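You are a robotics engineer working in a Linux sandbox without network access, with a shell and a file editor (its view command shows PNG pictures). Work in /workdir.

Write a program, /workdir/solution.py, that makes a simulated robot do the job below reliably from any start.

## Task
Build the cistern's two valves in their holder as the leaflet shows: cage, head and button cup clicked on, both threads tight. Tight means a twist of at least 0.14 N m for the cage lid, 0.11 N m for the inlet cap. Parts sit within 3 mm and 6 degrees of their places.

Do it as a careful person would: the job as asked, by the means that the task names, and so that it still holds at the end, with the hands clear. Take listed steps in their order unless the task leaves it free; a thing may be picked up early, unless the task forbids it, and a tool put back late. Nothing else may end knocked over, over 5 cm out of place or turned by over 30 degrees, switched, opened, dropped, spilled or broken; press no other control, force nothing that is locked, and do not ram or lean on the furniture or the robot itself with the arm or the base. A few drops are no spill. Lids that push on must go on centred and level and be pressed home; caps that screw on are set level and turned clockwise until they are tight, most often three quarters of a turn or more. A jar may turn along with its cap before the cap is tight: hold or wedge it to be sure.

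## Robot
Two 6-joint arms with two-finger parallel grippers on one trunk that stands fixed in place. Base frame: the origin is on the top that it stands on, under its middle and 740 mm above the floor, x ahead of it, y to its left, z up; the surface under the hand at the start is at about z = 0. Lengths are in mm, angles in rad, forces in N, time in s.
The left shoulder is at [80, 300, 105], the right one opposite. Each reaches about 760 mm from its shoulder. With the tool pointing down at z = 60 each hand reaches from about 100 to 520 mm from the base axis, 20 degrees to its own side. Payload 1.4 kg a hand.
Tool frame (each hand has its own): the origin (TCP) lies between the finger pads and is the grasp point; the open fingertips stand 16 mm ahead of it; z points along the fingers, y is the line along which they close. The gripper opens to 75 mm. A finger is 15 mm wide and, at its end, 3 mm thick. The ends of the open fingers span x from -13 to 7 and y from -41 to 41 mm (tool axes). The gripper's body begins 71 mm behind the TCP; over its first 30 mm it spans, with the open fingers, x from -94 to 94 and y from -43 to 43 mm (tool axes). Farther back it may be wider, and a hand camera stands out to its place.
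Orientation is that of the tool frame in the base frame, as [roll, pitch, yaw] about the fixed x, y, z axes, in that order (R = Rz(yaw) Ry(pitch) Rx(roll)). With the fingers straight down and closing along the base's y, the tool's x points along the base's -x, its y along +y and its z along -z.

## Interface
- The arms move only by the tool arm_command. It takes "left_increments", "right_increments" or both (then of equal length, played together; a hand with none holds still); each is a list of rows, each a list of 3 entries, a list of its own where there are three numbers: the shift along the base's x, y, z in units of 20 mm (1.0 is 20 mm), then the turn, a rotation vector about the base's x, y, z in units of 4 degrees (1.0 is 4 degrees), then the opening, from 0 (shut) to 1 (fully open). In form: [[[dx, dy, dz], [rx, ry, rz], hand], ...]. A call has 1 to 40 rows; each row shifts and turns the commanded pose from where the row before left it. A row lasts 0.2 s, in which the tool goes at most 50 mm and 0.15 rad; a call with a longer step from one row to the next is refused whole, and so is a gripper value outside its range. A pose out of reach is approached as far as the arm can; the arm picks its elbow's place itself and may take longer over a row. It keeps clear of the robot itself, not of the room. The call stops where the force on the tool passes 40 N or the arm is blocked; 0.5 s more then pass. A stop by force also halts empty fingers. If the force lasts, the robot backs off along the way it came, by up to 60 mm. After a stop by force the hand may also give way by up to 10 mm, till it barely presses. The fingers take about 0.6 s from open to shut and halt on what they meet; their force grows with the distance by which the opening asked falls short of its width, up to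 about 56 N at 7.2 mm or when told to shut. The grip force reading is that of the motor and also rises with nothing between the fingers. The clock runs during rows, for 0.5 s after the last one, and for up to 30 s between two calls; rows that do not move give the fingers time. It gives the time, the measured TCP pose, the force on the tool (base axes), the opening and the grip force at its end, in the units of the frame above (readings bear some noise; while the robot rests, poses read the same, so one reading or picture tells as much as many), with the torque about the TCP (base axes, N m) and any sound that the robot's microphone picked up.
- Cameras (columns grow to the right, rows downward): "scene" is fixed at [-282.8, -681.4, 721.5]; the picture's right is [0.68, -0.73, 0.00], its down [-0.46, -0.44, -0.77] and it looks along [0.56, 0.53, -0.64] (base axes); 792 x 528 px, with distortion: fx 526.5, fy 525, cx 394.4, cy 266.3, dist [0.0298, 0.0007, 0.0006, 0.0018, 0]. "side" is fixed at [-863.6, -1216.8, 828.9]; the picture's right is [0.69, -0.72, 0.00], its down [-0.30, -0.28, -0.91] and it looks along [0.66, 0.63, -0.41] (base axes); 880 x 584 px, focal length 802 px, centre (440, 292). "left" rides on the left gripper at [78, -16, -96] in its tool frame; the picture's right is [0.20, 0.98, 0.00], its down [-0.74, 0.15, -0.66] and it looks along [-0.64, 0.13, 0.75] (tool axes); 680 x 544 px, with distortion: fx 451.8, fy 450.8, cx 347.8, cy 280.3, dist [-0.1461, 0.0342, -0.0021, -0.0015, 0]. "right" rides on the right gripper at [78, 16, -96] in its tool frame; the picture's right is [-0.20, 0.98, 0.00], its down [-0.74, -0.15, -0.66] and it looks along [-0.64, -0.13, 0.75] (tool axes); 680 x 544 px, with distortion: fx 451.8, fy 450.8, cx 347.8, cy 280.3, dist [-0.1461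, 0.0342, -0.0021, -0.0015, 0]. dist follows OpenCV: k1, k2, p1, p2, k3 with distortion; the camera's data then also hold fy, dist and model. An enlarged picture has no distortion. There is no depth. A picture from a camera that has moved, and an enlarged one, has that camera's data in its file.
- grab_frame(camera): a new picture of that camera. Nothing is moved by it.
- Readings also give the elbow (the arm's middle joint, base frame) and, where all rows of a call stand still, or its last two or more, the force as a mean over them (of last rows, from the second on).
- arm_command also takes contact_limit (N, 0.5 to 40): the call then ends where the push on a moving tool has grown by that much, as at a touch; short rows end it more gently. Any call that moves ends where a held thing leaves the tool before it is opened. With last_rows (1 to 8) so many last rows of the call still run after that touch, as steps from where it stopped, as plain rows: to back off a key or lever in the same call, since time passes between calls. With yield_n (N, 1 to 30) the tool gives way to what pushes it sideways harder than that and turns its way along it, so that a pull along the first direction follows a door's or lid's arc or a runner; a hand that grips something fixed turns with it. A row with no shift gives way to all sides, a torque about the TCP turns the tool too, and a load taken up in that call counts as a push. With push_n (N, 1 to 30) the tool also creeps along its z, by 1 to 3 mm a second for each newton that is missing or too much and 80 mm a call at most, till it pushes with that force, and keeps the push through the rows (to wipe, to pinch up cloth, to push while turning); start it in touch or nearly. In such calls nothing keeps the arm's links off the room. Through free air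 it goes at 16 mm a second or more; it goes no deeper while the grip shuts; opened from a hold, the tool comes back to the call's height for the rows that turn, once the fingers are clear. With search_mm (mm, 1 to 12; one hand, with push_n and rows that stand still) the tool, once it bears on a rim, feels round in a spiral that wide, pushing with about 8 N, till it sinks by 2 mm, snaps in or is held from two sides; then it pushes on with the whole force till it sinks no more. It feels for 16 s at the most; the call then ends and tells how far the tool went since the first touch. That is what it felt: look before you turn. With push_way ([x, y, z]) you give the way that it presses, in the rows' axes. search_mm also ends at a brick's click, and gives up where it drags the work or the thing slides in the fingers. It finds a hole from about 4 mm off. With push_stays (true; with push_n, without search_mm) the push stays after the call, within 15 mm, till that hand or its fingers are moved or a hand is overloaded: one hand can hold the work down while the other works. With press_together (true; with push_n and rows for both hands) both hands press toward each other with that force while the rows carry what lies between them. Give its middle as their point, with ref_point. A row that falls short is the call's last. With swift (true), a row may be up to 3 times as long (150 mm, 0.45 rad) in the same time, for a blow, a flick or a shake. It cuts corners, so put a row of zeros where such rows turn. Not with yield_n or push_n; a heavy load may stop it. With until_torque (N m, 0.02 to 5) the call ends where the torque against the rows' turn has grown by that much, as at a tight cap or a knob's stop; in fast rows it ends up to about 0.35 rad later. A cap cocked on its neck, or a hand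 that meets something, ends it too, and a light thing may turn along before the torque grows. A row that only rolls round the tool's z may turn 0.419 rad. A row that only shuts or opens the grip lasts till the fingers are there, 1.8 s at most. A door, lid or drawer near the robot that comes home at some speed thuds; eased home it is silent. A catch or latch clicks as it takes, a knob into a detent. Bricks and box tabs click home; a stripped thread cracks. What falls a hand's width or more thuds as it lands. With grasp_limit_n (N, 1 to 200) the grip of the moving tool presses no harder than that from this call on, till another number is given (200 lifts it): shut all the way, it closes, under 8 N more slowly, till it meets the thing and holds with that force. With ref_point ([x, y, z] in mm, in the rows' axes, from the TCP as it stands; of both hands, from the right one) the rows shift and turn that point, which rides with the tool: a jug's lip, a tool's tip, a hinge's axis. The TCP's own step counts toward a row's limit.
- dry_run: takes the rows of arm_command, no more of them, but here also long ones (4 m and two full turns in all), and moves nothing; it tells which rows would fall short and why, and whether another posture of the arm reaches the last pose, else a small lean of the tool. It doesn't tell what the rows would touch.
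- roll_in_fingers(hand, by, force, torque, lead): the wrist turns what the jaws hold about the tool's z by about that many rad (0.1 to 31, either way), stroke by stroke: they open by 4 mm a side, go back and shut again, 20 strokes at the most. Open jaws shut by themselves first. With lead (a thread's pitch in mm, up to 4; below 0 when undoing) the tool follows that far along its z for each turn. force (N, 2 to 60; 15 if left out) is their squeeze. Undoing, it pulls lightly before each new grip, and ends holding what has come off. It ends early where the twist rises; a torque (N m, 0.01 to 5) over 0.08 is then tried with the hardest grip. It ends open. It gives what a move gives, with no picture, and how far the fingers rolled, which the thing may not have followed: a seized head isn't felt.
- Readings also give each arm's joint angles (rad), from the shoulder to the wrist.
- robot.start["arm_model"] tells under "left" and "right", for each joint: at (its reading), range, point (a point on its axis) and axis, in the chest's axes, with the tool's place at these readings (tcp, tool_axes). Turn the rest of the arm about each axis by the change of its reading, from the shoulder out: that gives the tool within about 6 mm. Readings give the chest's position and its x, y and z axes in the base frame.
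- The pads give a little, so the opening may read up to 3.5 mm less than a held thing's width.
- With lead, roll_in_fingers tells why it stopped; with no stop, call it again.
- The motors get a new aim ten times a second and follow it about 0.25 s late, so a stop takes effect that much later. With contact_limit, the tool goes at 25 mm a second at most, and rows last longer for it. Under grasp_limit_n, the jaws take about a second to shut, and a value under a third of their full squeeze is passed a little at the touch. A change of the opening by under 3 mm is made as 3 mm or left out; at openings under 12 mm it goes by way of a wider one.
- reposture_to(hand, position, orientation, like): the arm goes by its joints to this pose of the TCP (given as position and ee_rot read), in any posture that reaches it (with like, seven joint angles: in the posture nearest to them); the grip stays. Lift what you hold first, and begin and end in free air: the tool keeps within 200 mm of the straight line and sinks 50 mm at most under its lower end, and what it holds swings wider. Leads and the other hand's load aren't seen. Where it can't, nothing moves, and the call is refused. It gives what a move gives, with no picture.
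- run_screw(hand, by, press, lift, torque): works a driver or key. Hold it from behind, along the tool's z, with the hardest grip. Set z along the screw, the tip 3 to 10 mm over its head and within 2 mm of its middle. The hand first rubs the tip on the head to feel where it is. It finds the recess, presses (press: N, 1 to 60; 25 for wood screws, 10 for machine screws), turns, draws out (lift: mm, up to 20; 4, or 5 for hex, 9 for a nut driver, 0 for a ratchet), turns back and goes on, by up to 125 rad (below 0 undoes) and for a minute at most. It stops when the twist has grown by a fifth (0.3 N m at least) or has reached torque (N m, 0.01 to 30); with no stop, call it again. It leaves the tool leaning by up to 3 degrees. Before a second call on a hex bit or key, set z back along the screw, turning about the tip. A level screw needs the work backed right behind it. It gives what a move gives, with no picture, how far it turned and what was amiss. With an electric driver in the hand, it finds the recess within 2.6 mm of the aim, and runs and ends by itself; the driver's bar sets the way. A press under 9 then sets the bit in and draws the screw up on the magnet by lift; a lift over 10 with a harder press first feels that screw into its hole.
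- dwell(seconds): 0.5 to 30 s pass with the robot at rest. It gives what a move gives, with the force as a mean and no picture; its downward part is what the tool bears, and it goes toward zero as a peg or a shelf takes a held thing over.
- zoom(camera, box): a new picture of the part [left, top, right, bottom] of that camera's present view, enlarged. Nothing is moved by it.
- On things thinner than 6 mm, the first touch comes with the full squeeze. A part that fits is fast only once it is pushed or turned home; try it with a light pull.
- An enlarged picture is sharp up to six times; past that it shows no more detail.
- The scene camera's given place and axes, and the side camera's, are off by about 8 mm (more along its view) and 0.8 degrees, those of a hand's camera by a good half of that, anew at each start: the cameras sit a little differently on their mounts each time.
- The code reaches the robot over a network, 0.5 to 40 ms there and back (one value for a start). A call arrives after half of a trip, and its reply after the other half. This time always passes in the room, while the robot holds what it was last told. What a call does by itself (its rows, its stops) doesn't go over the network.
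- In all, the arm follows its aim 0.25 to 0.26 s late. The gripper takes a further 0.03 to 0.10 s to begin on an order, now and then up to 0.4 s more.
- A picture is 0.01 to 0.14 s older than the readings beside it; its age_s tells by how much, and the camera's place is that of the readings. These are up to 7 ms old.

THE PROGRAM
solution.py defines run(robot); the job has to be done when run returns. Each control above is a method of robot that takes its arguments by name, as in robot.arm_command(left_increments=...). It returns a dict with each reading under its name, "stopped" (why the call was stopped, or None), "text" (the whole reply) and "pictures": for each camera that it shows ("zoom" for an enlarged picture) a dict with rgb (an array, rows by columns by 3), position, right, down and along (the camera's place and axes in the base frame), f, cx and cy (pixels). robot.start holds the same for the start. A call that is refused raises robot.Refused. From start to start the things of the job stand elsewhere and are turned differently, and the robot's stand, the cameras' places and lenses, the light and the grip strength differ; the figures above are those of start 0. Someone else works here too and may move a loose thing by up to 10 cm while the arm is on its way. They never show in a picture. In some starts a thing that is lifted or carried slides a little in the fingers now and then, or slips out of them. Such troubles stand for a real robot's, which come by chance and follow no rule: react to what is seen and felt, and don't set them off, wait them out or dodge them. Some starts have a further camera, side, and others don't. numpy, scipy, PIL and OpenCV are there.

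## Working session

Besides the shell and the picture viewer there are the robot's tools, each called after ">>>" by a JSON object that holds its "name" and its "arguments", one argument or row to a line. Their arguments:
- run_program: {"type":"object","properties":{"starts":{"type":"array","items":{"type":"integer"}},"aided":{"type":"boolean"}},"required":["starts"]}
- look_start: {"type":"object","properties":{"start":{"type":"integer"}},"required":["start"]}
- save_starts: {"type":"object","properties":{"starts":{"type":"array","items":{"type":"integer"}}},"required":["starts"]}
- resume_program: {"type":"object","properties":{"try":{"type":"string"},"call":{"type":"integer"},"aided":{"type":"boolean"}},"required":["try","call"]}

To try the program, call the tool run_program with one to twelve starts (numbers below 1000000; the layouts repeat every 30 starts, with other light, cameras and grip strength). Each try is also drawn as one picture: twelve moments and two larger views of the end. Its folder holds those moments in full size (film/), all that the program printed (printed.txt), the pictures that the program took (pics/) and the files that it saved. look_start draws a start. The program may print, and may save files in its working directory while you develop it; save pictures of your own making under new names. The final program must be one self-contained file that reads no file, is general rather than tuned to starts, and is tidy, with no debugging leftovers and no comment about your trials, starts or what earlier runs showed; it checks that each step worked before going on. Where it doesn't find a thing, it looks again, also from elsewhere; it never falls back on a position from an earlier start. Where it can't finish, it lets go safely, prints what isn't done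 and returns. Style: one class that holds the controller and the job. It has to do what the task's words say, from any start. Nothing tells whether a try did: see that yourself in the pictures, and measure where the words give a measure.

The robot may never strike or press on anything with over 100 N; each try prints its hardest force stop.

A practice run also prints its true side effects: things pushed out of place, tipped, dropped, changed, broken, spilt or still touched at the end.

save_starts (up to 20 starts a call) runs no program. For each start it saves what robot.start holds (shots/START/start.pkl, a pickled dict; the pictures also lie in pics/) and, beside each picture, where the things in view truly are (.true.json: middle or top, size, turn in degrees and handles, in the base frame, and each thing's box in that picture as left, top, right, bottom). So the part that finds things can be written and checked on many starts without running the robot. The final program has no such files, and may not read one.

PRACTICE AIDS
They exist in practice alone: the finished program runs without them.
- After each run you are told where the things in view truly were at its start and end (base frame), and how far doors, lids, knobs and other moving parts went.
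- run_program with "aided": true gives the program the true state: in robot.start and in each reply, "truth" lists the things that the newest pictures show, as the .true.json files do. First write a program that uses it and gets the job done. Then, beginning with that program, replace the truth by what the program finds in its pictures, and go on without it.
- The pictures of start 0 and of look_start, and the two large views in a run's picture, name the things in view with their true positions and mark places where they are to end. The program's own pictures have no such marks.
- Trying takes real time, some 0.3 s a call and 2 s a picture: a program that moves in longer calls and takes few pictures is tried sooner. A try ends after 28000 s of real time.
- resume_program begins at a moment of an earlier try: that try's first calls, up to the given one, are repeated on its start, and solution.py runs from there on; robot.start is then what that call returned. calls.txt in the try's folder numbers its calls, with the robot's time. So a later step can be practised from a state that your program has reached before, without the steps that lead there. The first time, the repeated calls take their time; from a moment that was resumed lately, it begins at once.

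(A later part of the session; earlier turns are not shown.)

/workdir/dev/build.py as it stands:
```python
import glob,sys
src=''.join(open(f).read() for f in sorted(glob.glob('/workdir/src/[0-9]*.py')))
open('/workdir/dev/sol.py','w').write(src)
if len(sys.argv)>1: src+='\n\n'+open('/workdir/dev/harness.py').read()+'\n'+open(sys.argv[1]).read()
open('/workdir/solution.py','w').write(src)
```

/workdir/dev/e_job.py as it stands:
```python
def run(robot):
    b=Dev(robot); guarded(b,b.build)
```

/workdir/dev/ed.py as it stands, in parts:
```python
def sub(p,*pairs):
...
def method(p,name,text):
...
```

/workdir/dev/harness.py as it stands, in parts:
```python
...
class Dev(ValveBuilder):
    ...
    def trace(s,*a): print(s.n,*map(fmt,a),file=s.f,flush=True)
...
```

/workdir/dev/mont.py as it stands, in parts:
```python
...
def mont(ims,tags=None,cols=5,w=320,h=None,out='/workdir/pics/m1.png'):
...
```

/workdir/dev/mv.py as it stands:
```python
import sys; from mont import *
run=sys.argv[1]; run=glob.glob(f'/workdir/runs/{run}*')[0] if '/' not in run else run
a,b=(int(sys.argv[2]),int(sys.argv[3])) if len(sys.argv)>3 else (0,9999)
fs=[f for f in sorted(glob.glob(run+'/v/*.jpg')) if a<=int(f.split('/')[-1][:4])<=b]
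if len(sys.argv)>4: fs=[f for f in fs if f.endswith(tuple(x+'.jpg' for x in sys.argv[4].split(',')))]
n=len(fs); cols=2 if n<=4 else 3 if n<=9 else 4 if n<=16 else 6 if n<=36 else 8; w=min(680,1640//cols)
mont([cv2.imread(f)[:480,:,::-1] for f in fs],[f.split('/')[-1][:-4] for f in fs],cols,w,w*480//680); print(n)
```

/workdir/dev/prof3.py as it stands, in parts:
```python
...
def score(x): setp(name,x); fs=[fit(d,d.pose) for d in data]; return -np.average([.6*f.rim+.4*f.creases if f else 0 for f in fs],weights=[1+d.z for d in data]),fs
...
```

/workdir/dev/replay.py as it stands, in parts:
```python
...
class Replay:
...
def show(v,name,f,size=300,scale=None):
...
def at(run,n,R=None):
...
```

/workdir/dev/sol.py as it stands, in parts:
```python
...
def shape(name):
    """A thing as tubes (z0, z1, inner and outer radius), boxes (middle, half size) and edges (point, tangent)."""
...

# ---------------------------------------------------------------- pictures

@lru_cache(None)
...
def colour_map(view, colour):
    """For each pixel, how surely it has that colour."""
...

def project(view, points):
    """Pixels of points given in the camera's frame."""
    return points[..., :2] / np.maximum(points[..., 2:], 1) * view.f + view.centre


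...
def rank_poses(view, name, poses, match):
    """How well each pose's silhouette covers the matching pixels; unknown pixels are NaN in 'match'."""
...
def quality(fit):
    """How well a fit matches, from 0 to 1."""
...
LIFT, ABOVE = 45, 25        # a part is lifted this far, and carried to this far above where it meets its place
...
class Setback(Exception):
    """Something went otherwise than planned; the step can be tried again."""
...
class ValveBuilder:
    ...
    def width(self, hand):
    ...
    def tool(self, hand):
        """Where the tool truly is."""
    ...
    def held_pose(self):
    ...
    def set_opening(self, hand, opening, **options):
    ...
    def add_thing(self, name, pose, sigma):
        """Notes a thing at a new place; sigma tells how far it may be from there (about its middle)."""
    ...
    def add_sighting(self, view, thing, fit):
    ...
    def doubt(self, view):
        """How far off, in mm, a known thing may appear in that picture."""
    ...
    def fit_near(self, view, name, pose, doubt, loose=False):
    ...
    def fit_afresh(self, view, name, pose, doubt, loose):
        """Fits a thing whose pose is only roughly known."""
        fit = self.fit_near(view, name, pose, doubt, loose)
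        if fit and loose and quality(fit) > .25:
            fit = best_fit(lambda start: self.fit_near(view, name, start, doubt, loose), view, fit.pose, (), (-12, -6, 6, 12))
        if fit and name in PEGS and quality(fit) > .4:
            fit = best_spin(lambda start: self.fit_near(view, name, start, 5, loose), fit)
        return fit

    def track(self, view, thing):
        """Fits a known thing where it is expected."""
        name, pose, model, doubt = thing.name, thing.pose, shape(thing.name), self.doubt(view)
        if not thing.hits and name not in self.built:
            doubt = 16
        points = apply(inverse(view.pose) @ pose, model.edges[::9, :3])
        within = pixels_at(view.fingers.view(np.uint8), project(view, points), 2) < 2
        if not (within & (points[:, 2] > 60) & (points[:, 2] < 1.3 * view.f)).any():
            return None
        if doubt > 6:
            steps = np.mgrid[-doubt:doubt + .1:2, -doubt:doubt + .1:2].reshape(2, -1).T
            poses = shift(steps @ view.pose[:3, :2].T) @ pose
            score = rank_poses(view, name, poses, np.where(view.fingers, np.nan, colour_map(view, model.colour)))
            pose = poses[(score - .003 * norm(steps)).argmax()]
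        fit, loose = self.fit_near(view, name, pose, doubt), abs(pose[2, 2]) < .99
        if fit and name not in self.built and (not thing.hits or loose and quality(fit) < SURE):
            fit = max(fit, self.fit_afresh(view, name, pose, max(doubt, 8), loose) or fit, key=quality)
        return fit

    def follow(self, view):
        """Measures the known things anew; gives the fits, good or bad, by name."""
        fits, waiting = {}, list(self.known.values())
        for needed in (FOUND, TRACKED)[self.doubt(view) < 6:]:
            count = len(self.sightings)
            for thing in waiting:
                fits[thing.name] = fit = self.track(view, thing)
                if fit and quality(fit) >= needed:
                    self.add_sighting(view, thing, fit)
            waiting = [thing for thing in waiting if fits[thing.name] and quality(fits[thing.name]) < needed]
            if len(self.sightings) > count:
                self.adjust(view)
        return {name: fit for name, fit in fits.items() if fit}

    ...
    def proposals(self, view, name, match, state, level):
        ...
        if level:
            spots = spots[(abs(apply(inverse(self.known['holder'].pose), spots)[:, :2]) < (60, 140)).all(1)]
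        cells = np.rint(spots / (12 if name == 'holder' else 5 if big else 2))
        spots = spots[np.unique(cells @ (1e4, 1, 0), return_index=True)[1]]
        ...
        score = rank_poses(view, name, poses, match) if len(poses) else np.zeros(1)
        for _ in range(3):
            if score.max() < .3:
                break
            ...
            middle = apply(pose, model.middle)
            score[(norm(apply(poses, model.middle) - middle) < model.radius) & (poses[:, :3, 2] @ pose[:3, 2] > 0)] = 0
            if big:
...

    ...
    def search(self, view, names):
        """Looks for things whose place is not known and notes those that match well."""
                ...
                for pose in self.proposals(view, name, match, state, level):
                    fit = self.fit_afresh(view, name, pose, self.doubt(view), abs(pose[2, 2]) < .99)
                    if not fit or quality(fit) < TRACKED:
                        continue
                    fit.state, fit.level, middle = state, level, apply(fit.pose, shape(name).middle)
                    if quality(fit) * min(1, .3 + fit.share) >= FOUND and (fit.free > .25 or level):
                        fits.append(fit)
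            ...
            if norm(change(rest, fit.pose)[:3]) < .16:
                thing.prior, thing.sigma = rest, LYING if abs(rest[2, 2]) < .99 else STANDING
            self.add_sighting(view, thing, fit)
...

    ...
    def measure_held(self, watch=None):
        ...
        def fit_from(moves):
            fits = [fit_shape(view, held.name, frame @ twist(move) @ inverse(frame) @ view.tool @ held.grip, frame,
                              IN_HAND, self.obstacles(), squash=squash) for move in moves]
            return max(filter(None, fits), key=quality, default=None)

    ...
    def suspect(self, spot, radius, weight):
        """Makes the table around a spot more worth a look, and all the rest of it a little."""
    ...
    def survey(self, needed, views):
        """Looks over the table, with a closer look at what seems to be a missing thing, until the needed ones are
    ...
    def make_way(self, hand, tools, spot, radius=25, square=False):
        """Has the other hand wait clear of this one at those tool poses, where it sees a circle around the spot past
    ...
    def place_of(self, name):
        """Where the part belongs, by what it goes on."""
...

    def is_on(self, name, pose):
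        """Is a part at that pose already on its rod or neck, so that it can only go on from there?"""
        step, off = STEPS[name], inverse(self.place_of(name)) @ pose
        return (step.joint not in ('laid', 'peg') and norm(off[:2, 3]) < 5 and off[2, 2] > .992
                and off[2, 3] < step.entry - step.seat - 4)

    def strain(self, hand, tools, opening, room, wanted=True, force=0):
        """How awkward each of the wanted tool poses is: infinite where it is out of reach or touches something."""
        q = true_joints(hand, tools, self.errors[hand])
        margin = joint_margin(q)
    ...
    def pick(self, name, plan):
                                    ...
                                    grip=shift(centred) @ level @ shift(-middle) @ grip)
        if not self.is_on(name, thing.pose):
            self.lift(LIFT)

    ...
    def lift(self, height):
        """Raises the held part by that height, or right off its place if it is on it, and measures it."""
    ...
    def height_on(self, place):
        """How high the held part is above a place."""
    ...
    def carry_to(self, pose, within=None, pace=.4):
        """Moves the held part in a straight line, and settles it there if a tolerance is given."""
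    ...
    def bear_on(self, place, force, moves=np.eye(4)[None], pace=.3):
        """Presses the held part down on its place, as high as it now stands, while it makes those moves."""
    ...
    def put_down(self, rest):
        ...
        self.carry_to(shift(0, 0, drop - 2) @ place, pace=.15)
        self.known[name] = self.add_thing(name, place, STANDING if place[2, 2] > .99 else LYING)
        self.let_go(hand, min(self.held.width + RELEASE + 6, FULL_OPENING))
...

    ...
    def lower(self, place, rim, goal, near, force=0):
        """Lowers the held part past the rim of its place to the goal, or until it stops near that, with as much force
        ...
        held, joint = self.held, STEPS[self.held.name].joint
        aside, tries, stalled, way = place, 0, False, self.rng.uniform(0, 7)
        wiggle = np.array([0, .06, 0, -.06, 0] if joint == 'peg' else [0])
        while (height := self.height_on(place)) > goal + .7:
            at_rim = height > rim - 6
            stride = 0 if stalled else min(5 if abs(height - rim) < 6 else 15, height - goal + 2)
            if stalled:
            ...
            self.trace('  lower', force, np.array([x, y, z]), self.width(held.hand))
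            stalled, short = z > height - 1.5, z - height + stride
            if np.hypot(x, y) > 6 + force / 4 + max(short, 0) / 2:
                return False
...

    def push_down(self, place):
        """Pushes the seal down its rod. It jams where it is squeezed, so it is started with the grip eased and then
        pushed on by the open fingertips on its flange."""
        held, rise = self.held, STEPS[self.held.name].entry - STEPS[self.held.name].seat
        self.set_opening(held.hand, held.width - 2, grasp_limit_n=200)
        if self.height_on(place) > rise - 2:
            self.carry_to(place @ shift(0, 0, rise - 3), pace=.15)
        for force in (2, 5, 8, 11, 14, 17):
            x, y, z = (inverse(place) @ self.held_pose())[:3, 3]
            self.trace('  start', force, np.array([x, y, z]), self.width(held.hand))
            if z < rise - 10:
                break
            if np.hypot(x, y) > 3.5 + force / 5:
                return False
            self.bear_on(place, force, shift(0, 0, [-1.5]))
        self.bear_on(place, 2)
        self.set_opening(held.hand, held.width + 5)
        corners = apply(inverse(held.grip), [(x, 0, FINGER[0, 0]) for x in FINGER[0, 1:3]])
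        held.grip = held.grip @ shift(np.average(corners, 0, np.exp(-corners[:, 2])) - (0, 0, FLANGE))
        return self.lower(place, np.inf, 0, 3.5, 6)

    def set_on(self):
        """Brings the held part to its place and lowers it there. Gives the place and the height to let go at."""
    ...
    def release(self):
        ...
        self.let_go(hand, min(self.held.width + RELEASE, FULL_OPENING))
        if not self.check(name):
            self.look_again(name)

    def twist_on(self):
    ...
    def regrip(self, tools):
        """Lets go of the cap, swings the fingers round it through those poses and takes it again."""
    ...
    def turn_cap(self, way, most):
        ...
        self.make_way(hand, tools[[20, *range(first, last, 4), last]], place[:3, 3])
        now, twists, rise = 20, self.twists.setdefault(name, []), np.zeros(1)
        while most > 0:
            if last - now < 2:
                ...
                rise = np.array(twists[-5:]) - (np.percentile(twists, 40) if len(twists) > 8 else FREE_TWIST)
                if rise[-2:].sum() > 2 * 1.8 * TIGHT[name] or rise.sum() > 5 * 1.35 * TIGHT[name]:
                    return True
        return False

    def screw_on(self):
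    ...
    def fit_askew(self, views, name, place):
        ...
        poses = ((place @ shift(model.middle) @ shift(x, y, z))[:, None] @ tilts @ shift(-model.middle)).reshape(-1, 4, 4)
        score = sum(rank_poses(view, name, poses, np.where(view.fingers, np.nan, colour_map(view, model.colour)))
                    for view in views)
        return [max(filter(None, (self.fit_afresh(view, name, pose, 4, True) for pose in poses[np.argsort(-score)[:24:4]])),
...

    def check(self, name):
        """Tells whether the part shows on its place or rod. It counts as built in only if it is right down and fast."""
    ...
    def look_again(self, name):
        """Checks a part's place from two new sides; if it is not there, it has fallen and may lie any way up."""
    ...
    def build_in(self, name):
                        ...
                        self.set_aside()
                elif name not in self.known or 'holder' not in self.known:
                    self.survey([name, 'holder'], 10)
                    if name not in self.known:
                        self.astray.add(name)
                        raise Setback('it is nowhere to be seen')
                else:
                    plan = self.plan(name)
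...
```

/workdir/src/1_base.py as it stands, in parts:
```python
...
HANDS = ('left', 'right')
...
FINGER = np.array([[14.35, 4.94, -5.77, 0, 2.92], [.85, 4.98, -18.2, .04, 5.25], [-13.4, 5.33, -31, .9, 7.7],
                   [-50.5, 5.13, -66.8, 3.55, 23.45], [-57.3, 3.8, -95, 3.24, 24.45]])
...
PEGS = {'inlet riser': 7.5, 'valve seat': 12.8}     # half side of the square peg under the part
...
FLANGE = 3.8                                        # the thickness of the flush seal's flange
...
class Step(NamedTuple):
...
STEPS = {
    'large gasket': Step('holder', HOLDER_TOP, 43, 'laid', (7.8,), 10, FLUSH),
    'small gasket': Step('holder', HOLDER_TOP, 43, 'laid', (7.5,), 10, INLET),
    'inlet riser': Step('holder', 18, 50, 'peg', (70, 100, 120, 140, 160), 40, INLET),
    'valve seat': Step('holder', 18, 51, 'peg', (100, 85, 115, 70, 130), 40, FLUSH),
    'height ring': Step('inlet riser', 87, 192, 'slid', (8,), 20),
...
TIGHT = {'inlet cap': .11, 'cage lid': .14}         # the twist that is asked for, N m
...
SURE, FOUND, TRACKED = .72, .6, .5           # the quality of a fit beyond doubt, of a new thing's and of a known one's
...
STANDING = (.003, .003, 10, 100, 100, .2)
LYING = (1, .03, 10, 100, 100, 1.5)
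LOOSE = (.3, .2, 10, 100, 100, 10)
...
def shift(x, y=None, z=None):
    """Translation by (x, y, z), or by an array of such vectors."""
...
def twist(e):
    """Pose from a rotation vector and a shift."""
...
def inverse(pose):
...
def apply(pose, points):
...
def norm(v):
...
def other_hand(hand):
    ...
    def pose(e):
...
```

View /workdir/pics/m1.png

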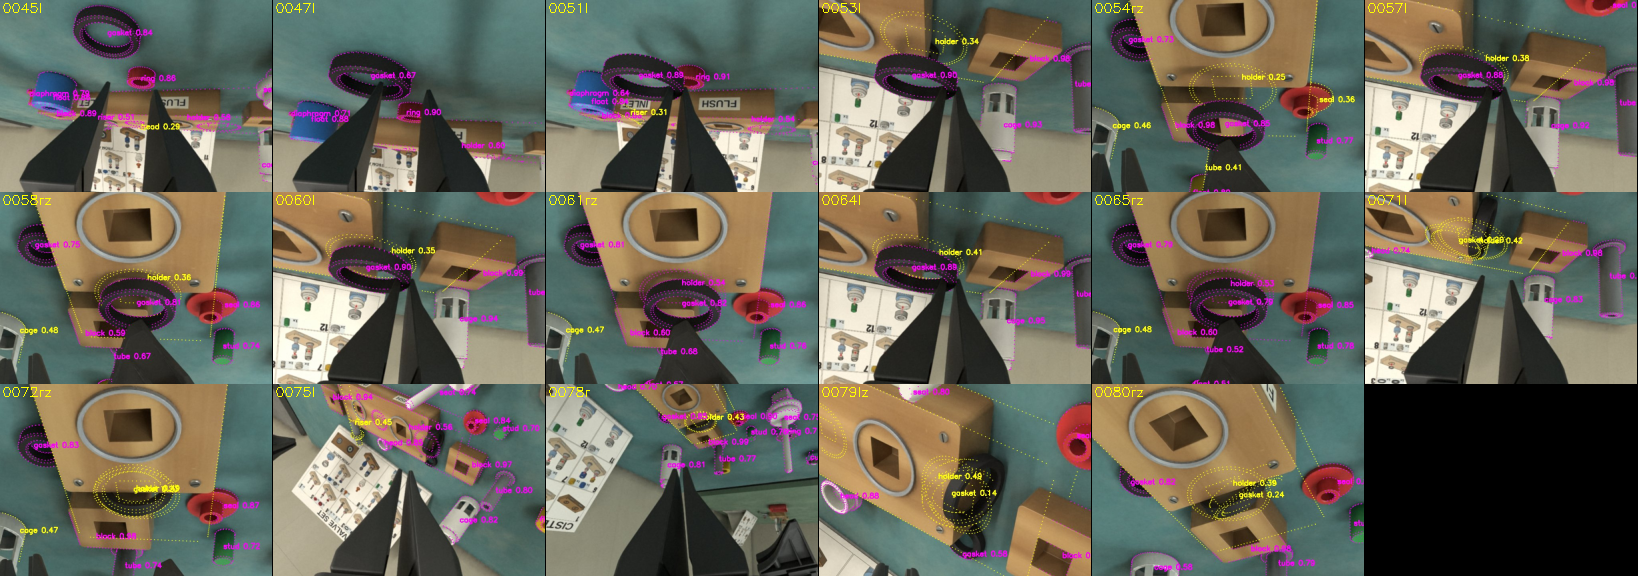

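```bash
cd /workdir/dev; export OMP_NUM_THREADS=1; head -1 ../runs/045_start0/out.txt | cut -c1-700; python - <<'EOF'
from t41 import *
import os
R=Replay('045_start0')
for l in R.shots[:22]:
    n=l['n']; b,v=at('045_start0',n,R); t=b.known.get('holder')
    if t is None:
        b.follow(v); b.search(v,['holder']); t=b.known.get('holder')
        if t is None: print(n,'none'); continue
    f=b.track(v,t); print(n,t.pose[:2,3],t.hits,f and 'q%.2f rim%.2f cr%.2f fill%.2f sp%.2f share%.2f free %.2f'%(quality(f),f.rim,f.creases,f.filled,f.spilled,f.share,f.free))
EOF
python mv.py 045_start5 133 190
```

```text
40 known float 3 0.95 [440 221  18]; block 9 0.96 [ 404 -397   13]; head 9 0.85 [ 458 -192   19]; block 6 0.97 [415  35  13]; cage 8 0.81 [547  74  60]; tube 4 0.88 [413 116  43]; seal 3 0.86 [329  28   8]; stud 5 0.85 [315  79  15]; ring 4 0.72 [245 120  11]; holder 9 0.60 [ 382 -112   20]; riser 10 0.96 [ 433 -327   16]; ring 4 0.84 [ 269 -138    7]; lid 3 0.93 [141   0  14]; gasket 5 0.92 [ 188 -140    6]; float 4 0.99 [ 268 -275   24]; cup 1 0.82 [183 282  13]; diaphragm 1 0.73 [ 311 -376   13]; cap 1 0.81 [ 161 -574   15]; seat 2 0.87 [241   8  77]; gasket 7 0.84 [460 -57   5] MISSING [] leaflet (array([ 182., -108.]), np.float64(-9.0))
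1 none
3 none
6 none
8 [ 385.7  -110.46] 1 q0.61 rim0.76 cr0.37 fill0.90 sp0.25 share0.89 free 0.64
10 [ 385.64 -110.56] 1 None
12 [ 384.81 -111.8 ] 1 q0.52 rim0.73 cr0.19 fill0.75 sp0.31 share0.42 free 0.63
14 [ 383.18 -112.88] 2 q0.62 rim0.89 cr0.21 fill0.94 sp0.39 share0.59 free 0.58
16 [ 382.85 -112.96] 3 q0.14 rim0.37 cr0.13 fill0.11 sp0.00 share0.10 free 0.95
18 [ 381.61 -112.45] 3 None
20 [ 381.61 -112.54] 3 None
22 [ 381.58 -112.58] 3 q0.46 rim0.67 cr0.24 fill0.61 sp0.25 share0.54 free 0.67
24 [ 381.64 -112.46] 3 q0.55 rim0.79 cr0.19 fill0.98 sp0.28 share0.30 free 0.46
26 [ 381.73 -112.13] 4 None
28 [ 381.74 -112.68] 4 q0.60 rim0.86 cr0.20 fill0.93 sp0.33 share0.30 free 0.44
30 [ 381.75 -112.5 ] 5 q0.55 rim0.77 cr0.22 fill0.76 sp0.05 share0.16 free 0.62
32 [ 381.69 -112.6 ] 6 None
34 [ 381.63 -112.32] 6 q0.59 rim0.86 cr0.20 fill0.93 sp0.30 share0.30 free 0.44
36 [ 381.63 -112.27] 7 q0.55 rim0.80 cr0.18 fill0.89 sp0.23 share0.33 free 0.59
38 [ 381.7  -112.16] 8 q0.56 rim0.81 cr0.18 fill0.88 sp0.22 share0.33 free 0.57
40 [ 381.74 -112.1 ] 9 None
43 [ 381.6  -112.17] 9 q0.50 rim0.69 cr0.21 fill0.75 sp0.25 share0.69 free 0.65
45 [ 381.5 -112.3] 9 q0.50 rim0.59 cr0.40 fill0.62 sp0.16 share0.81 free 0.51
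27
```

View /workdir/pics/m1.png

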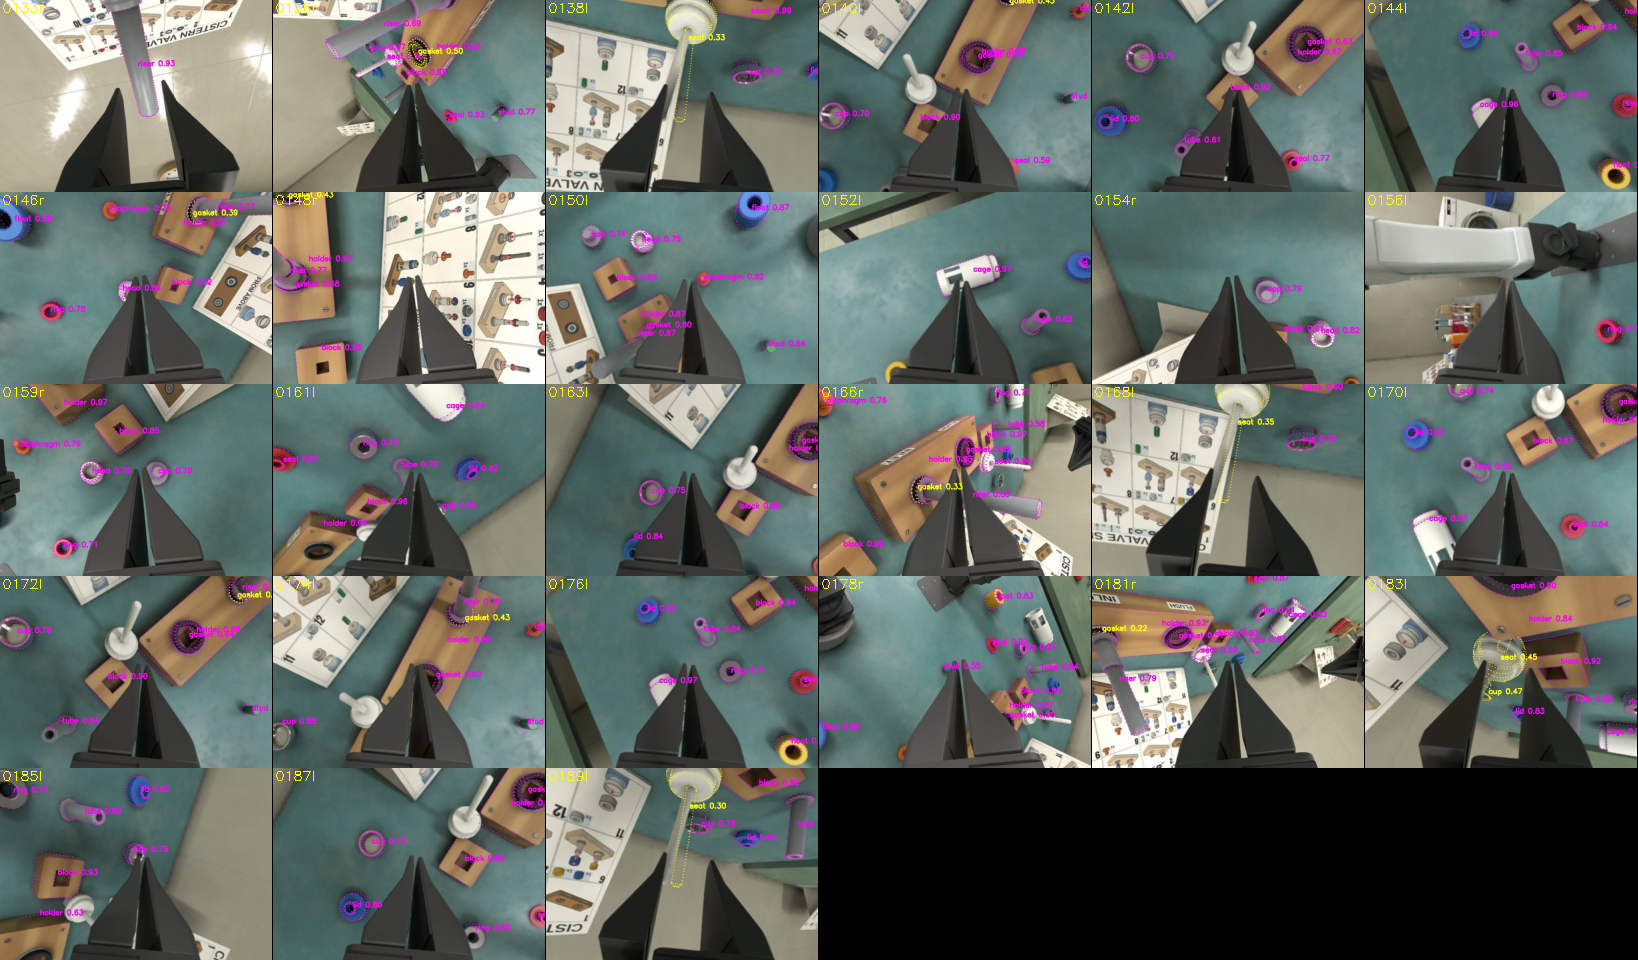

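```bash
cd /workdir; awk '/plan flush seal/{f=1} f{print}' runs/045_start4/out.txt | cut -c1-120 | head -75; echo; awk '/plan inlet cap/{f=1} f{print}' runs/045_start7/out.txt | cut -c1-200 | head -30; cd dev; python - <<'EOF'
from mont import *
fs=['045_start4/v/0075r','045_start4/v/0075l','045_start0/v/0008r','045_start0/v/0008l','045_start4/v/0245l','045_start4/v/0246rz','045_start4/v/0245r','045_start4/v/0246lz']
import os,glob
fs=[f for f in fs if os.path.exists('../runs/%s.jpg'%f)]+[f[8:-4] for f in sorted(glob.glob('../runs/045_start4/v/*.jpg')) if 247<=int(f.split('/')[-1][:4])<=291][:8]
mont([cv2.imread('../runs/%s.jpg'%f)[:480,:,::-1] for f in fs],[f[-14:] for f in fs],4,410,290)
EOF
```

```text
210 plan flush seal cost 2.5 left h12 t45 open 43 rest None
216 gripped 16.80 18.60 10.10
218  held l 0.88 dg 0.5d 0.6 
221  held l 0.84 rz 0.80 dg 0.6d 0.2 off 1.0d 1.7 1.3 128.8
225  held l 0.83 rz 0.77 dg 0.2d 0.5 off 0.3d -0.3 1.7 106.9
228  held l 0.83 rz 0.82 dg 0.1d 0.5 off 0.2d -0.8 0.3 107.1
230   start 2 [ 0.3 -0.7 99.1] 15.90
231   start 5 [-0.9 -1.6 96.2] 18.00
232   start 8 [ 0.4 -2.6 95.1] 18.00
233   start 11 [-0.6 -3.3 91.4] 18.00
236   lower 6 [ 8.3 -2.4 91.1] 24.30
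237   lower 11.43 [ 7.9 -2.  88.6] 24.30
238   lower 17.71 [ 5.6 -2.3 83.3] 24.30
239   lower 22.56 [ 5.7 -1.9 82.6] 24.30
240   lower 26.56 [ 4.6 -3.6 82.3] 24.30
241   lower 30.56 [ 4.3 -4.2 81.7] 24.30
242 down 91.42 0.00
246 check 0.45 0.20
246 askew 0.85 0.82
246   off deg[-10.3   7.8   0. ] mm[-0.1  0.9 92.4]
246 SETBACK flush seal it is not right down
246 plan flush seal cost 1.5 left h12 t55 open 43 rest None
253 gripped 17.70 18.60 9.10
255  held l 0.86 dg 0.2d 0.4 
258  held l 0.85 rz 0.71 dg 0.2d 0.4 off 1.0d -0.6 0.7 125.8
266  held l 0.70 rz 0.81 dg 3.6d 0.8 off 1.7d 14.5 1.6 124.3
274  held l 0.92 rz 0.79 dg 2.4d 0.9 off 2.6d 15.2 1.1 124.6
282  held l 0.91 rz 0.78 dg 1.7d 0.5 off 3.2d 13.8 2.2 124.6
284   start 2 [ 13.9  -6.9 124.2] 18.30
285 down 124.43 0.00
287 TEXT heard: thud
289 check 0.18 0.10
289 askew None 0.16
297 check 0.16 0.11
297 askew 0.21 0.14
297 SETBACK flush seal it is not on its place
305 plan flush seal cost 5.2 left h12 t75 open 43 rest None
311 forget flush seal
311 SETBACK flush seal it does not look as expected
317 plan flush seal cost 5.2 left h12 t75 open 43 rest None
324 gripped 18.30 18.60 11.90
326  held l 0.91 dg 16.8d 3.4 
329  held l 0.85 rz 0.70 dg 2.7d 1.5 off 2.4d -1.3 -1.2 127.0
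337  held l 0.67 rz 0.73 dg 3.5d 1.3 off 1.4d 7.1 5.6 124.1
345  held l 0.91 rz 0.73 dg 6.4d 0.5 off 3.1d 10.0 7.0 123.2
353  held l 0.82 rz 0.73 dg 4.5d 0.5 off 2.8d 8.8 3.4 123.6
355   start 2 [ 10.   -5.6 122.8] 17.70
356 down 123.60 0.00
360 check 0.22 0.13
360 askew 0.11 0.20
361 TEXT heard: thud
368 check 0.16 0.10
368 askew 0.23 0.12
368 SETBACK flush seal it is not on its place
376 SETBACK flush seal no hand can take it
376 NOT DONE the flush seal could not be built in

548 plan inlet cap cost 2.2 right h8 t45 open 69 rest None
556 gripped 44.40 45.00 13.90
558  held r 0.73 dg 0.5d 0.6 
561  held r 0.73 lz 0.79 dg 0.2d 0.2 off 0.1d 0.3 0.5 48.1
567  held r 0.76 lz 0.87 dg 0.0d 0.2 off 0.2d 0.9 -0.5 28.9
568   lower 0 [ 0.6 -0.9 26.1] 44.40
569   lower 0 [-0.3 -1.  20.7] 44.40
570   lower 0 [ 0.1 -0.1 15.5] 44.40
571   lower 0 [ 1.3 -0.   6.2] 44.40
572   lower 0.00 [ 1.8 -2.1  6.4] 44.40
572 CHECKPOINT thread inlet cap t649 c55
636 twists [0.06, 0.09, 0.07, 0.07, 0.07, 0.11, 0.06, 0.08, 0.07, 0.12, 0.06, 0.05, 0.08, 0.02, 0.1, 0.08, 0.12, 0.11, 0.07, 0.12, 0.08, 0.06, 0.1, 0.08, 0.09, 0.09, 0.07, 0.01, 0.09, 0.04, 0.06, 0.15
639  held r 0.67 lz 0.71 dg 0.8d 2.0 off 1.3d 0.2 0.2 0.2
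640 SETBACK inlet cap the place is out of reach
661 SETBACK inlet cap it is nowhere to be seen
681 SETBACK inlet cap it is nowhere to be seen
685 SETBACK inlet cap no hand can take it
685 SETBACK inlet cap no hand can take it
685 NOT DONE the inlet cap could not be built in
```

View /workdir/pics/m1.png

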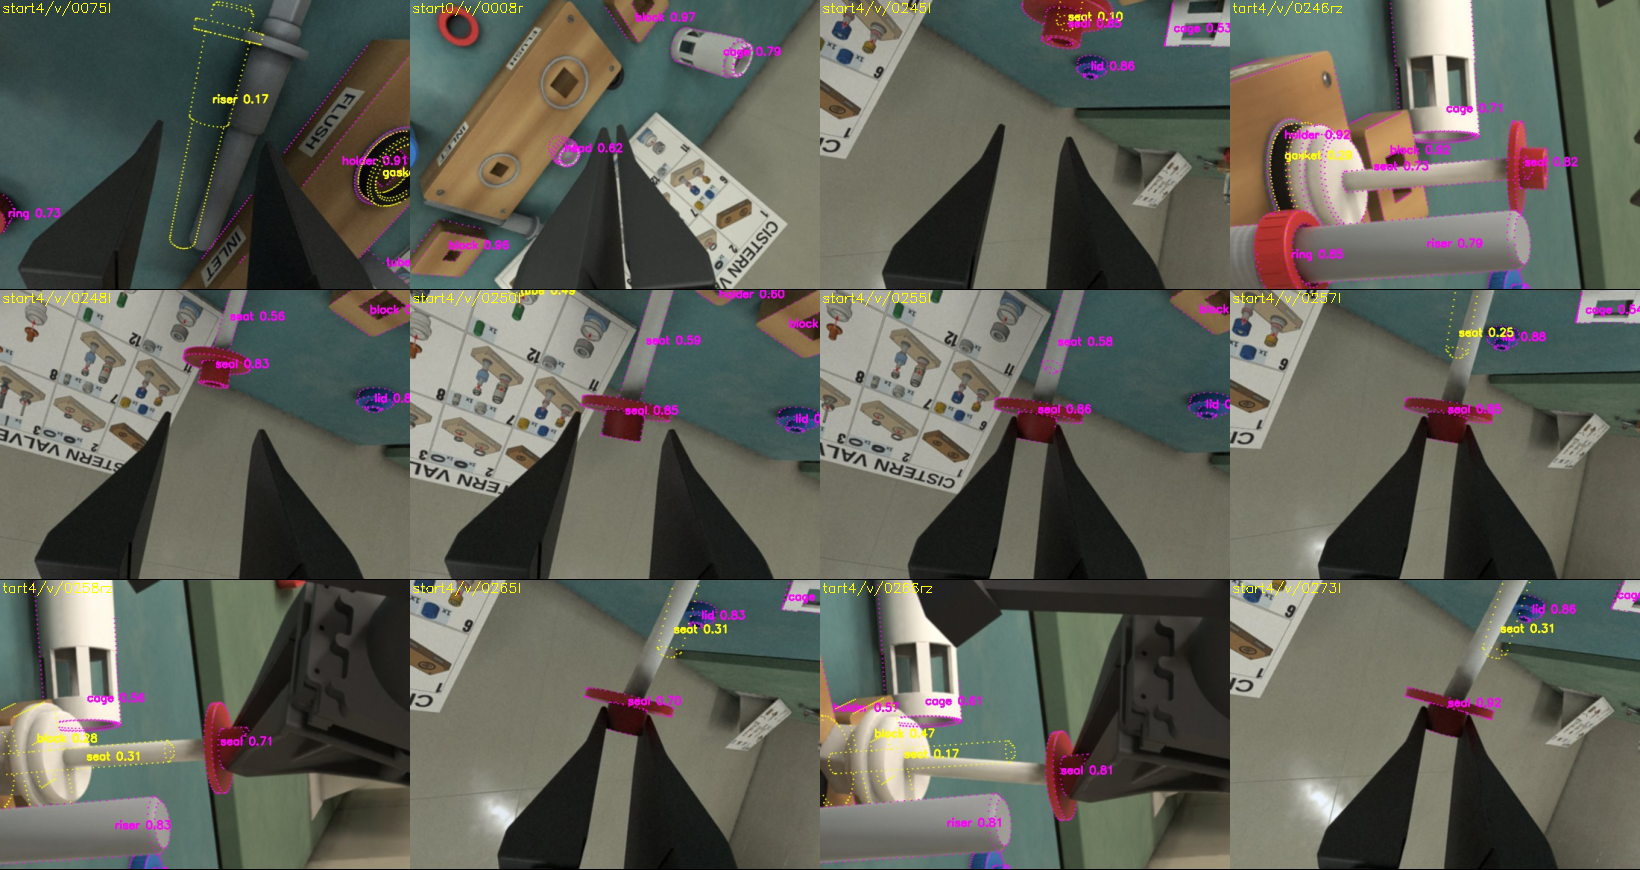

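```bash
cd /workdir/dev; export OMP_NUM_THREADS=1; grep twists ../runs/045_start7/out.txt | cut -c200-; python - <<'EOF'
from ed import *
# seal
method('7','push_down','''
    def push_down(self, place):
        """Pushes the seal down its rod. It jams where it is squeezed, so it is started with the grip eased and then
        pushed on by the open fingertips on its flange."""
        held, rise = self.held, STEPS[self.held.name].entry - STEPS[self.held.name].seat
        self.set_opening(held.hand, held.width - 1.5, grasp_limit_n=200)
        if self.height_on(place) > rise - 2:
            self.carry_to(place @ shift(0, 0, rise - 3), pace=.15)
        for force in (2, 5, 8, 10, 12, 14, 16, 18, 20):
            x, y, z = (inverse(place) @ self.held_pose())[:3, 3]
            self.trace('  start', force, np.array([x, y, z]), self.width(held.hand))
            if z < rise - 20:
                break
            if np.hypot(x, y) > 3.5 + force / 3:
                return False
            self.bear_on(place, force, shift(0, 0, [-1.5]))
        self.bear_on(place, 2)
        self.set_opening(held.hand, held.width + 4)
        corners = apply(inverse(held.grip), [(x, 0, FINGER[0, 0]) for x in FINGER[0, 1:3]])
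        held.grip = held.grip @ shift(np.average(corners, 0, np.exp(-corners[:, 2])) - (0, 0, FLANGE))
        return self.lower(place, np.inf, 0, 3.5, 6)
''')
sub('7',"""        aside, tries, stalled, way = place, 0, False, self.rng.uniform(0, 7)
""","""        aside, tries, stalled, way, moved = place, 0, force > 0, self.rng.uniform(0, 7), 15
""",
"""min(5 if abs(height - rim) < 6 else 15, height - goal + 2)""","""min(5 if abs(height - rim) < 6 else min(15, 3 + 1.3 * moved), height - goal + 2)""",
"""            stalled, short = z > height - 1.5, z - height + stride
""","""            moved = height - z
            stalled, short = moved < 1.5, stride - moved
""",
# cap: end where it began
"""                if rise[-2:].sum() > 2 * 1.8 * TIGHT[name] or rise.sum() > 5 * 1.35 * TIGHT[name]:
                    return True
        return False
""","""                tight = rise[-2:].sum() > 2 * 1.8 * TIGHT[name] or rise.sum() > 5 * 1.35 * TIGHT[name]
        if abs(now - 20) > 1:
            self.regrip(tools[np.linspace(now, 20, abs(now - 20) + 1, dtype=int)[1:]])
        return tight
""",
"""        now, twists, rise = 20, self.twists.setdefault(name, []), np.zeros(1)
        while most > 0:""","""        now, twists, rise, tight = 20, self.twists.setdefault(name, []), np.zeros(1), False
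        while most > 0 and not tight:""",
"""        if not self.check(name):
            self.look_again(name)
""","""        if not self.check(name):
            raise Setback('it does not show on its place')
""",
"""                elif name not in self.known or 'holder' not in self.known:
                    self.survey([name, 'holder'], 10)
                    if name not in self.known:
                        self.astray.add(name)
                        raise Setback('it is nowhere to be seen')
""","""                elif name not in self.known or 'holder' not in self.known:
                    self.find(name)
""",
"""        if not self.is_on(name, thing.pose):
            self.lift(LIFT)""","""        self.astray.discard(name)
        if not self.is_on(name, thing.pose):
            self.lift(LIFT)""")
method('7','look_again','''
    def find(self, name):
        """Looks for a part all over the table. If it was let go on its place, that is first checked from two new
        sides; if it is not there, it has fallen and may lie any way up."""
        seen = self.last_seen.get(name)
        if seen and STEPS[name].on in self.known and norm((seen.pose - self.place_of(name))[:2, 3]) < 20:
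            spot = apply(seen.pose, shape(name).middle)
            self.boldness, self.watching = self.boldness + 1, dict.fromkeys(HANDS)
            for hand in HANDS:
                self.make_way(other_hand(hand), [self.tool(other_hand(hand))], spot)
            if self.check(name):
                return
            self.astray.add(name)
            self.suspect(spot, 150, 4)
        self.survey([name, 'holder'], 10)
        if name not in self.known:
            self.astray.add(name)
            raise Setback('it is nowhere to be seen')
''')
method('6','is_on','''
    def is_on(self, name, pose):
        """Is a part at that pose already on its rod or neck, so that it can only go on from there? The soft seal may
        be cocked there, and sticks as soon as it meets the rod."""
        step, off = STEPS[name], inverse(self.place_of(name)) @ pose
        aside, upright, depth = (8, .85, 0) if step.joint == 'tight' else (5, .992, 4)
        return (step.joint not in ('laid', 'peg') and norm(off[:2, 3]) < aside and off[2, 2] > upright
                and off[2, 3] < step.entry - step.seat - depth)
''')
# holder and leaning seats
sub('5',"""        for _ in range(3):
            if score.max() < .3:""","""        for _ in range(6 if name == 'holder' else 3):
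            if score.max() < .3:""",
"""- middle) < model.radius) &""","""- middle) < min(model.radius, 30)) &""",
"""self.doubt(view), abs(pose[2, 2]) < .99)
""","""self.doubt(view), may_lean(name, pose))
""",
"""min(1, .3 + fit.share) >= FOUND and (fit.free > .25 or level):""","""min(1, .3 + fit.share) >= (SURE if name == 'holder' else FOUND) and (fit.free > .25 or level):""",
"""LYING if abs(rest[2, 2]) < .99 else STANDING""","""LYING if abs(rest[2, 2]) < .99 else ON_PEG if fit.name in PEGS else STANDING""",
"""self.fit_near(view, name, pose, doubt), abs(pose[2, 2]) < .99""","""self.fit_near(view, name, pose, doubt), may_lean(name, pose)""")
sub('1',"""LYING = (""","""ON_PEG = (.1, .1, 10, 100, 100, .8)
LYING = (""")
sub('2',"""# ---------------------------------------------------------------- pictures
""",'''def may_lean(name, pose):
    """Is a loose thing's tilt uncertain? Even upright, a part on a narrow peg may lean on something."""
    return abs(pose[2, 2]) < .99 or name in PEGS


# ---------------------------------------------------------------- pictures
''')
sub('7',"STANDING if place[2, 2] > .99 else LYING","LYING if place[2, 2] < .99 else ON_PEG if name in PEGS else STANDING")
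EOF
python build.py e_job.py; python - <<'EOF'
from replay import *
R=Replay('045_start0')
for n in (1,3,6,8,12,14):
    b,v=at('045_start0',n,R); b.known.pop('holder',None); b.leaflet=None; b.follow(v); t=time.time(); b.search(v,['holder']); t=time.time()-t; h=b.known.get('holder'); print(n,h and (h.pose[:2,3],h.quality),'%.1f'%t)
R=Replay('045_start5')
for n in (140,142,163,172,187):
    b,v=at('045_start5',n,R); b.known.pop('valve seat',None); b.follow(v); b.search(v,['valve seat']); h=b.known.get('valve seat'); print(n,h and (apply(h.pose,(0,0,76.5)),h.pose[:3,2],h.quality))
EOF
```

```text
5, 0.26, 0.25, 0.29, 0.31]
1 None 0.0
3 None 0.2
6 None 0.0
8 (array([ 383.3 , -180.89]), np.float64(0.935306597193915)) 0.2
12 None 0.2
14 (array([ 380.74, -182.59]), np.float64(0.9015776400462515)) 0.2
140 None
142 None
163 (array([443.84, 250.25,  76.76]), array([-0.02, -0.03,  1.  ]), np.float64(0.7226446228737166))
172 None
187 (array([444.69, 246.43,  76.74]), array([-0.  , -0.13,  0.99]), np.float64(0.7266930662474081))
```

```bash
cd /workdir/dev; export OMP_NUM_THREADS=1; cat > t46.py <<'EOF'
from replay import *
def probe(run,ns,name):
    R=Replay(run); ims=[]; tags=[]
    for n in ns:
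        b,v=at(run,n,R); b.known.pop(name,None); b.follow(v); orig=b.fit_afresh; got=[]
        def spy(view,nm,pose,d,l):
            f=orig(view,nm,pose,d,l)
            if f: got.append((quality(f),f,pose))
            return f
        b.fit_afresh=spy; b.search(v,[name]); print(n,name in b.known,[(round(q,2),round(p[2,2],1)) for q,f,p in got])
        for q,f,p in sorted(got,key=lambda g:-g[0])[:1]: ims.append(show(v,name,f,320)); tags.append(str(n))
    mont(ims,tags,5,320,320)
if __name__=='__main__': probe(sys.argv[1],map(int,sys.argv[3:]),sys.argv[2])
EOF
python t46.py 045_start5 'valve seat' 140 142 163 172 187
```

```text
140 False [(np.float64(0.51), np.float64(1.0)), (np.float64(0.21), np.float64(-0.2)), (np.float64(0.29), np.float64(-0.2)), (np.float64(0.35), np.float64(-0.2)), (np.float64(0.31), np.float64(0.0)), (np.float64(0.23), np.float64(0.0)), (np.float64(0.24), np.float64(0.0))]
142 False [(np.float64(0.58), np.float64(1.0)), (np.float64(0.14), np.float64(-0.2)), (np.float64(0.22), np.float64(-0.2)), (np.float64(0.26), np.float64(0.0)), (np.float64(0.23), np.float64(0.0)), (np.float64(0.29), np.float64(0.0))]
163 True [(np.float64(0.72), np.float64(1.0)), (np.float64(0.3), np.float64(-0.2)), (np.float64(0.23), np.float64(-0.2)), (np.float64(0.24), np.float64(-0.2)), (np.float64(0.21), np.float64(-0.2)), (np.float64(0.21), np.float64(0.0)), (np.float64(0.24), np.float64(0.0)), (np.float64(0.36), np.float64(0.0))]
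172 False [(np.float64(0.49), np.float64(1.0)), (np.float64(0.2), np.float64(1.0)), (np.float64(0.23), np.float64(-0.2)), (np.float64(0.22), np.float64(-0.2)), (np.float64(0.37), np.float64(-0.2)), (np.float64(0.17), np.float64(0.0)), (np.float64(0.35), np.float64(0.0)), (np.float64(0.19), np.float64(0.0))]
187 True [(np.float64(0.73), np.float64(1.0)), (np.float64(0.23), np.float64(1.0)), (np.float64(0.45), np.float64(-0.2)), (np.float64(0.2), np.float64(-0.2)), (np.float64(0.21), np.float64(-0.2)), (np.float64(0.23), np.float64(-0.2)), (np.float64(0.16), np.float64(0.0)), (np.float64(0.37), np.float64(0.0)), (np.float64(0.23), np.float64(0.0))]
```

View /workdir/pics/m1.png

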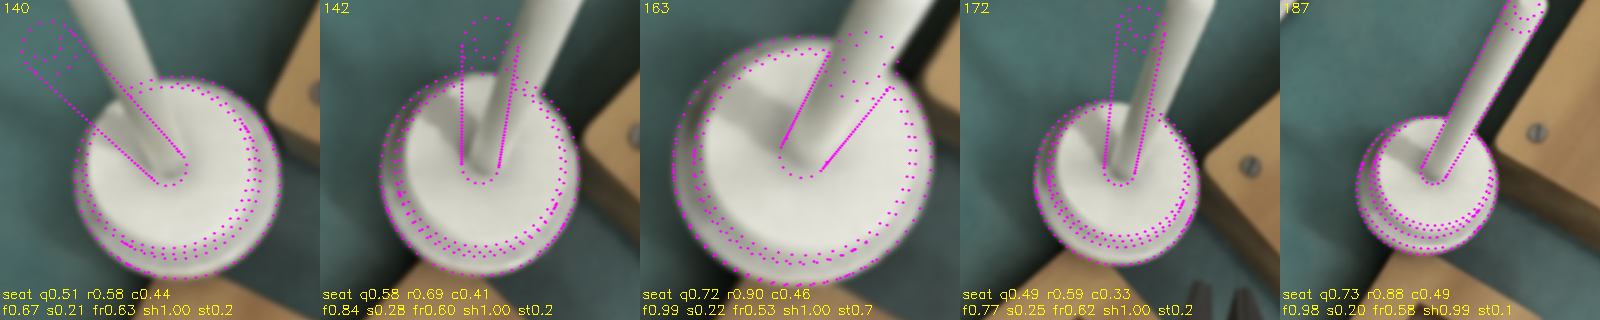

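```bash
cd /workdir/dev; export OMP_NUM_THREADS=1; python - <<'EOF'
from ed import *
sub('5',"""        if fit and loose and quality(fit) > .25:
""","""        if fit and loose and .25 < quality(fit) < .8:
            pivots = shift(0, 0, np.array([.23, .5, .9]) * shape(name).height)[:, None]
            tilts = twist(np.mgrid[-.3:.31:.03, -.3:.31:.03].reshape(2, -1).T @ np.eye(2, 6))
            poses = (fit.pose @ pivots @ tilts @ inverse(pivots)).reshape(-1, 4, 4)
            tilted = self.fit_near(view, name, poses[rank_poses(view, name, poses, matching(view, name)).argmax()], doubt, loose)
            fit = max(fit, tilted or fit, key=quality)
""",
"np.where(view.fingers, np.nan, colour_map(view, model.colour))","matching(view, name)",
"""@ view.tool @ held.grip,
                               np.where(view.fingers, np.nan, colour_map(view, shape(held.name).colour)))""","""@ view.tool @ held.grip,
                               matching(view, held.name))""")
sub('7',"""        score = sum(rank_poses(view, name, poses, np.where(view.fingers, np.nan, colour_map(view, model.colour)))
                    for view in views)""","""        score = sum(rank_poses(view, name, poses, matching(view, name)) for view in views)""")
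sub('2',"""def project(view, points):""",'''def matching(view, name):
    """For each pixel, how surely it has the colour of that thing; NaN on the fingers."""
    return np.where(view.fingers, np.float32('nan'), colour_map(view, shape(name).colour))


def project(view, points):''')
EOF
python build.py e_job.py; python t46.py 045_start5 'valve seat' 140 142 163 172 187 | cut -c1-60
```

```text
140 True [(np.float64(0.62), np.float64(1.0)), (np.float64(0
142 True [(np.float64(0.76), np.float64(1.0)), (np.float64(0
163 True [(np.float64(0.72), np.float64(1.0)), (np.float64(0
172 True [(np.float64(0.74), np.float64(1.0)), (np.float64(0
187 True [(np.float64(0.73), np.float64(1.0)), (np.float64(0
```

View /workdir/pics/m1.png

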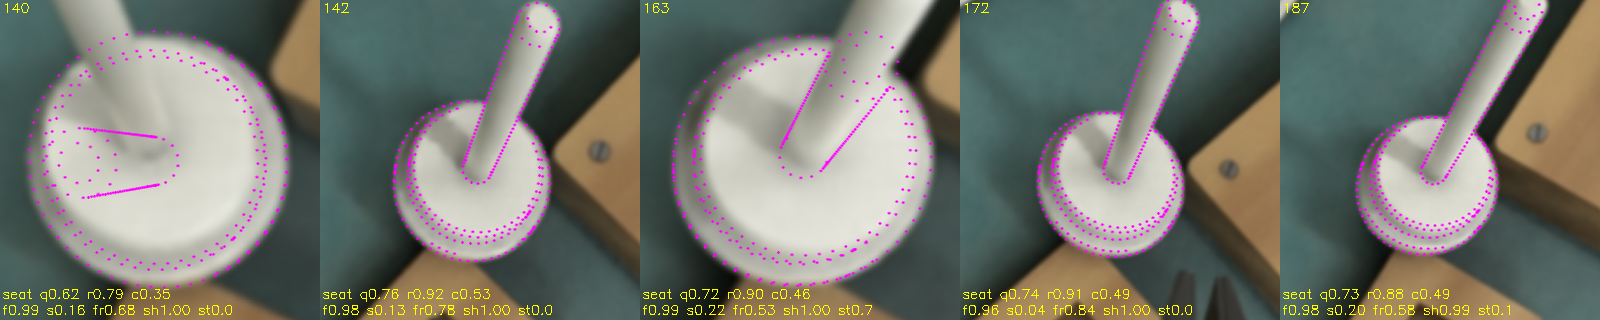

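```bash
cd /workdir/dev; export OMP_NUM_THREADS=1; python - <<'EOF'
from ed import *
sub('5',"""            tilted = self.fit_near(view, name, poses[rank_poses(view, name, poses, matching(view, name)).argmax()], doubt, loose)
            fit = max(fit, tilted or fit, key=quality)
""","""            score = rank_poses(view, name, poses, matching(view, name))
            for _ in range(3):
                start = poses[score.argmax()]
                score[norm(poses[:, :3, 2] - start[:3, 2]) < .12] = 0
                fit = max(fit, self.fit_near(view, name, start, doubt, loose) or fit, key=quality)
""",
"""                if fit and quality(fit) >= needed:
                    self.add_sighting(view, thing, fit)
""","""                if fit and quality(fit) >= needed:
                    if quality(fit) > FOUND and needed < FOUND and norm(fit.pose[:3, 2] - thing.pose[:3, 2]) > .08:
                        thing = self.known[thing.name] = self.add_thing(thing.name, fit.pose, LOOSE)
                    self.add_sighting(view, thing, fit)
""")
EOF
python build.py e_job.py; python t46.py 045_start5 'valve seat' 140 142 163 172 187 | cut -c1-60
```

```text
140 True [(np.float64(0.74), np.float64(1.0)), (np.float64(0
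142 True [(np.float64(0.76), np.float64(1.0)), (np.float64(0
163 True [(np.float64(0.79), np.float64(1.0)), (np.float64(0
172 True [(np.float64(0.74), np.float64(1.0)), (np.float64(0
187 True [(np.float64(0.72), np.float64(1.0)), (np.float64(0
```

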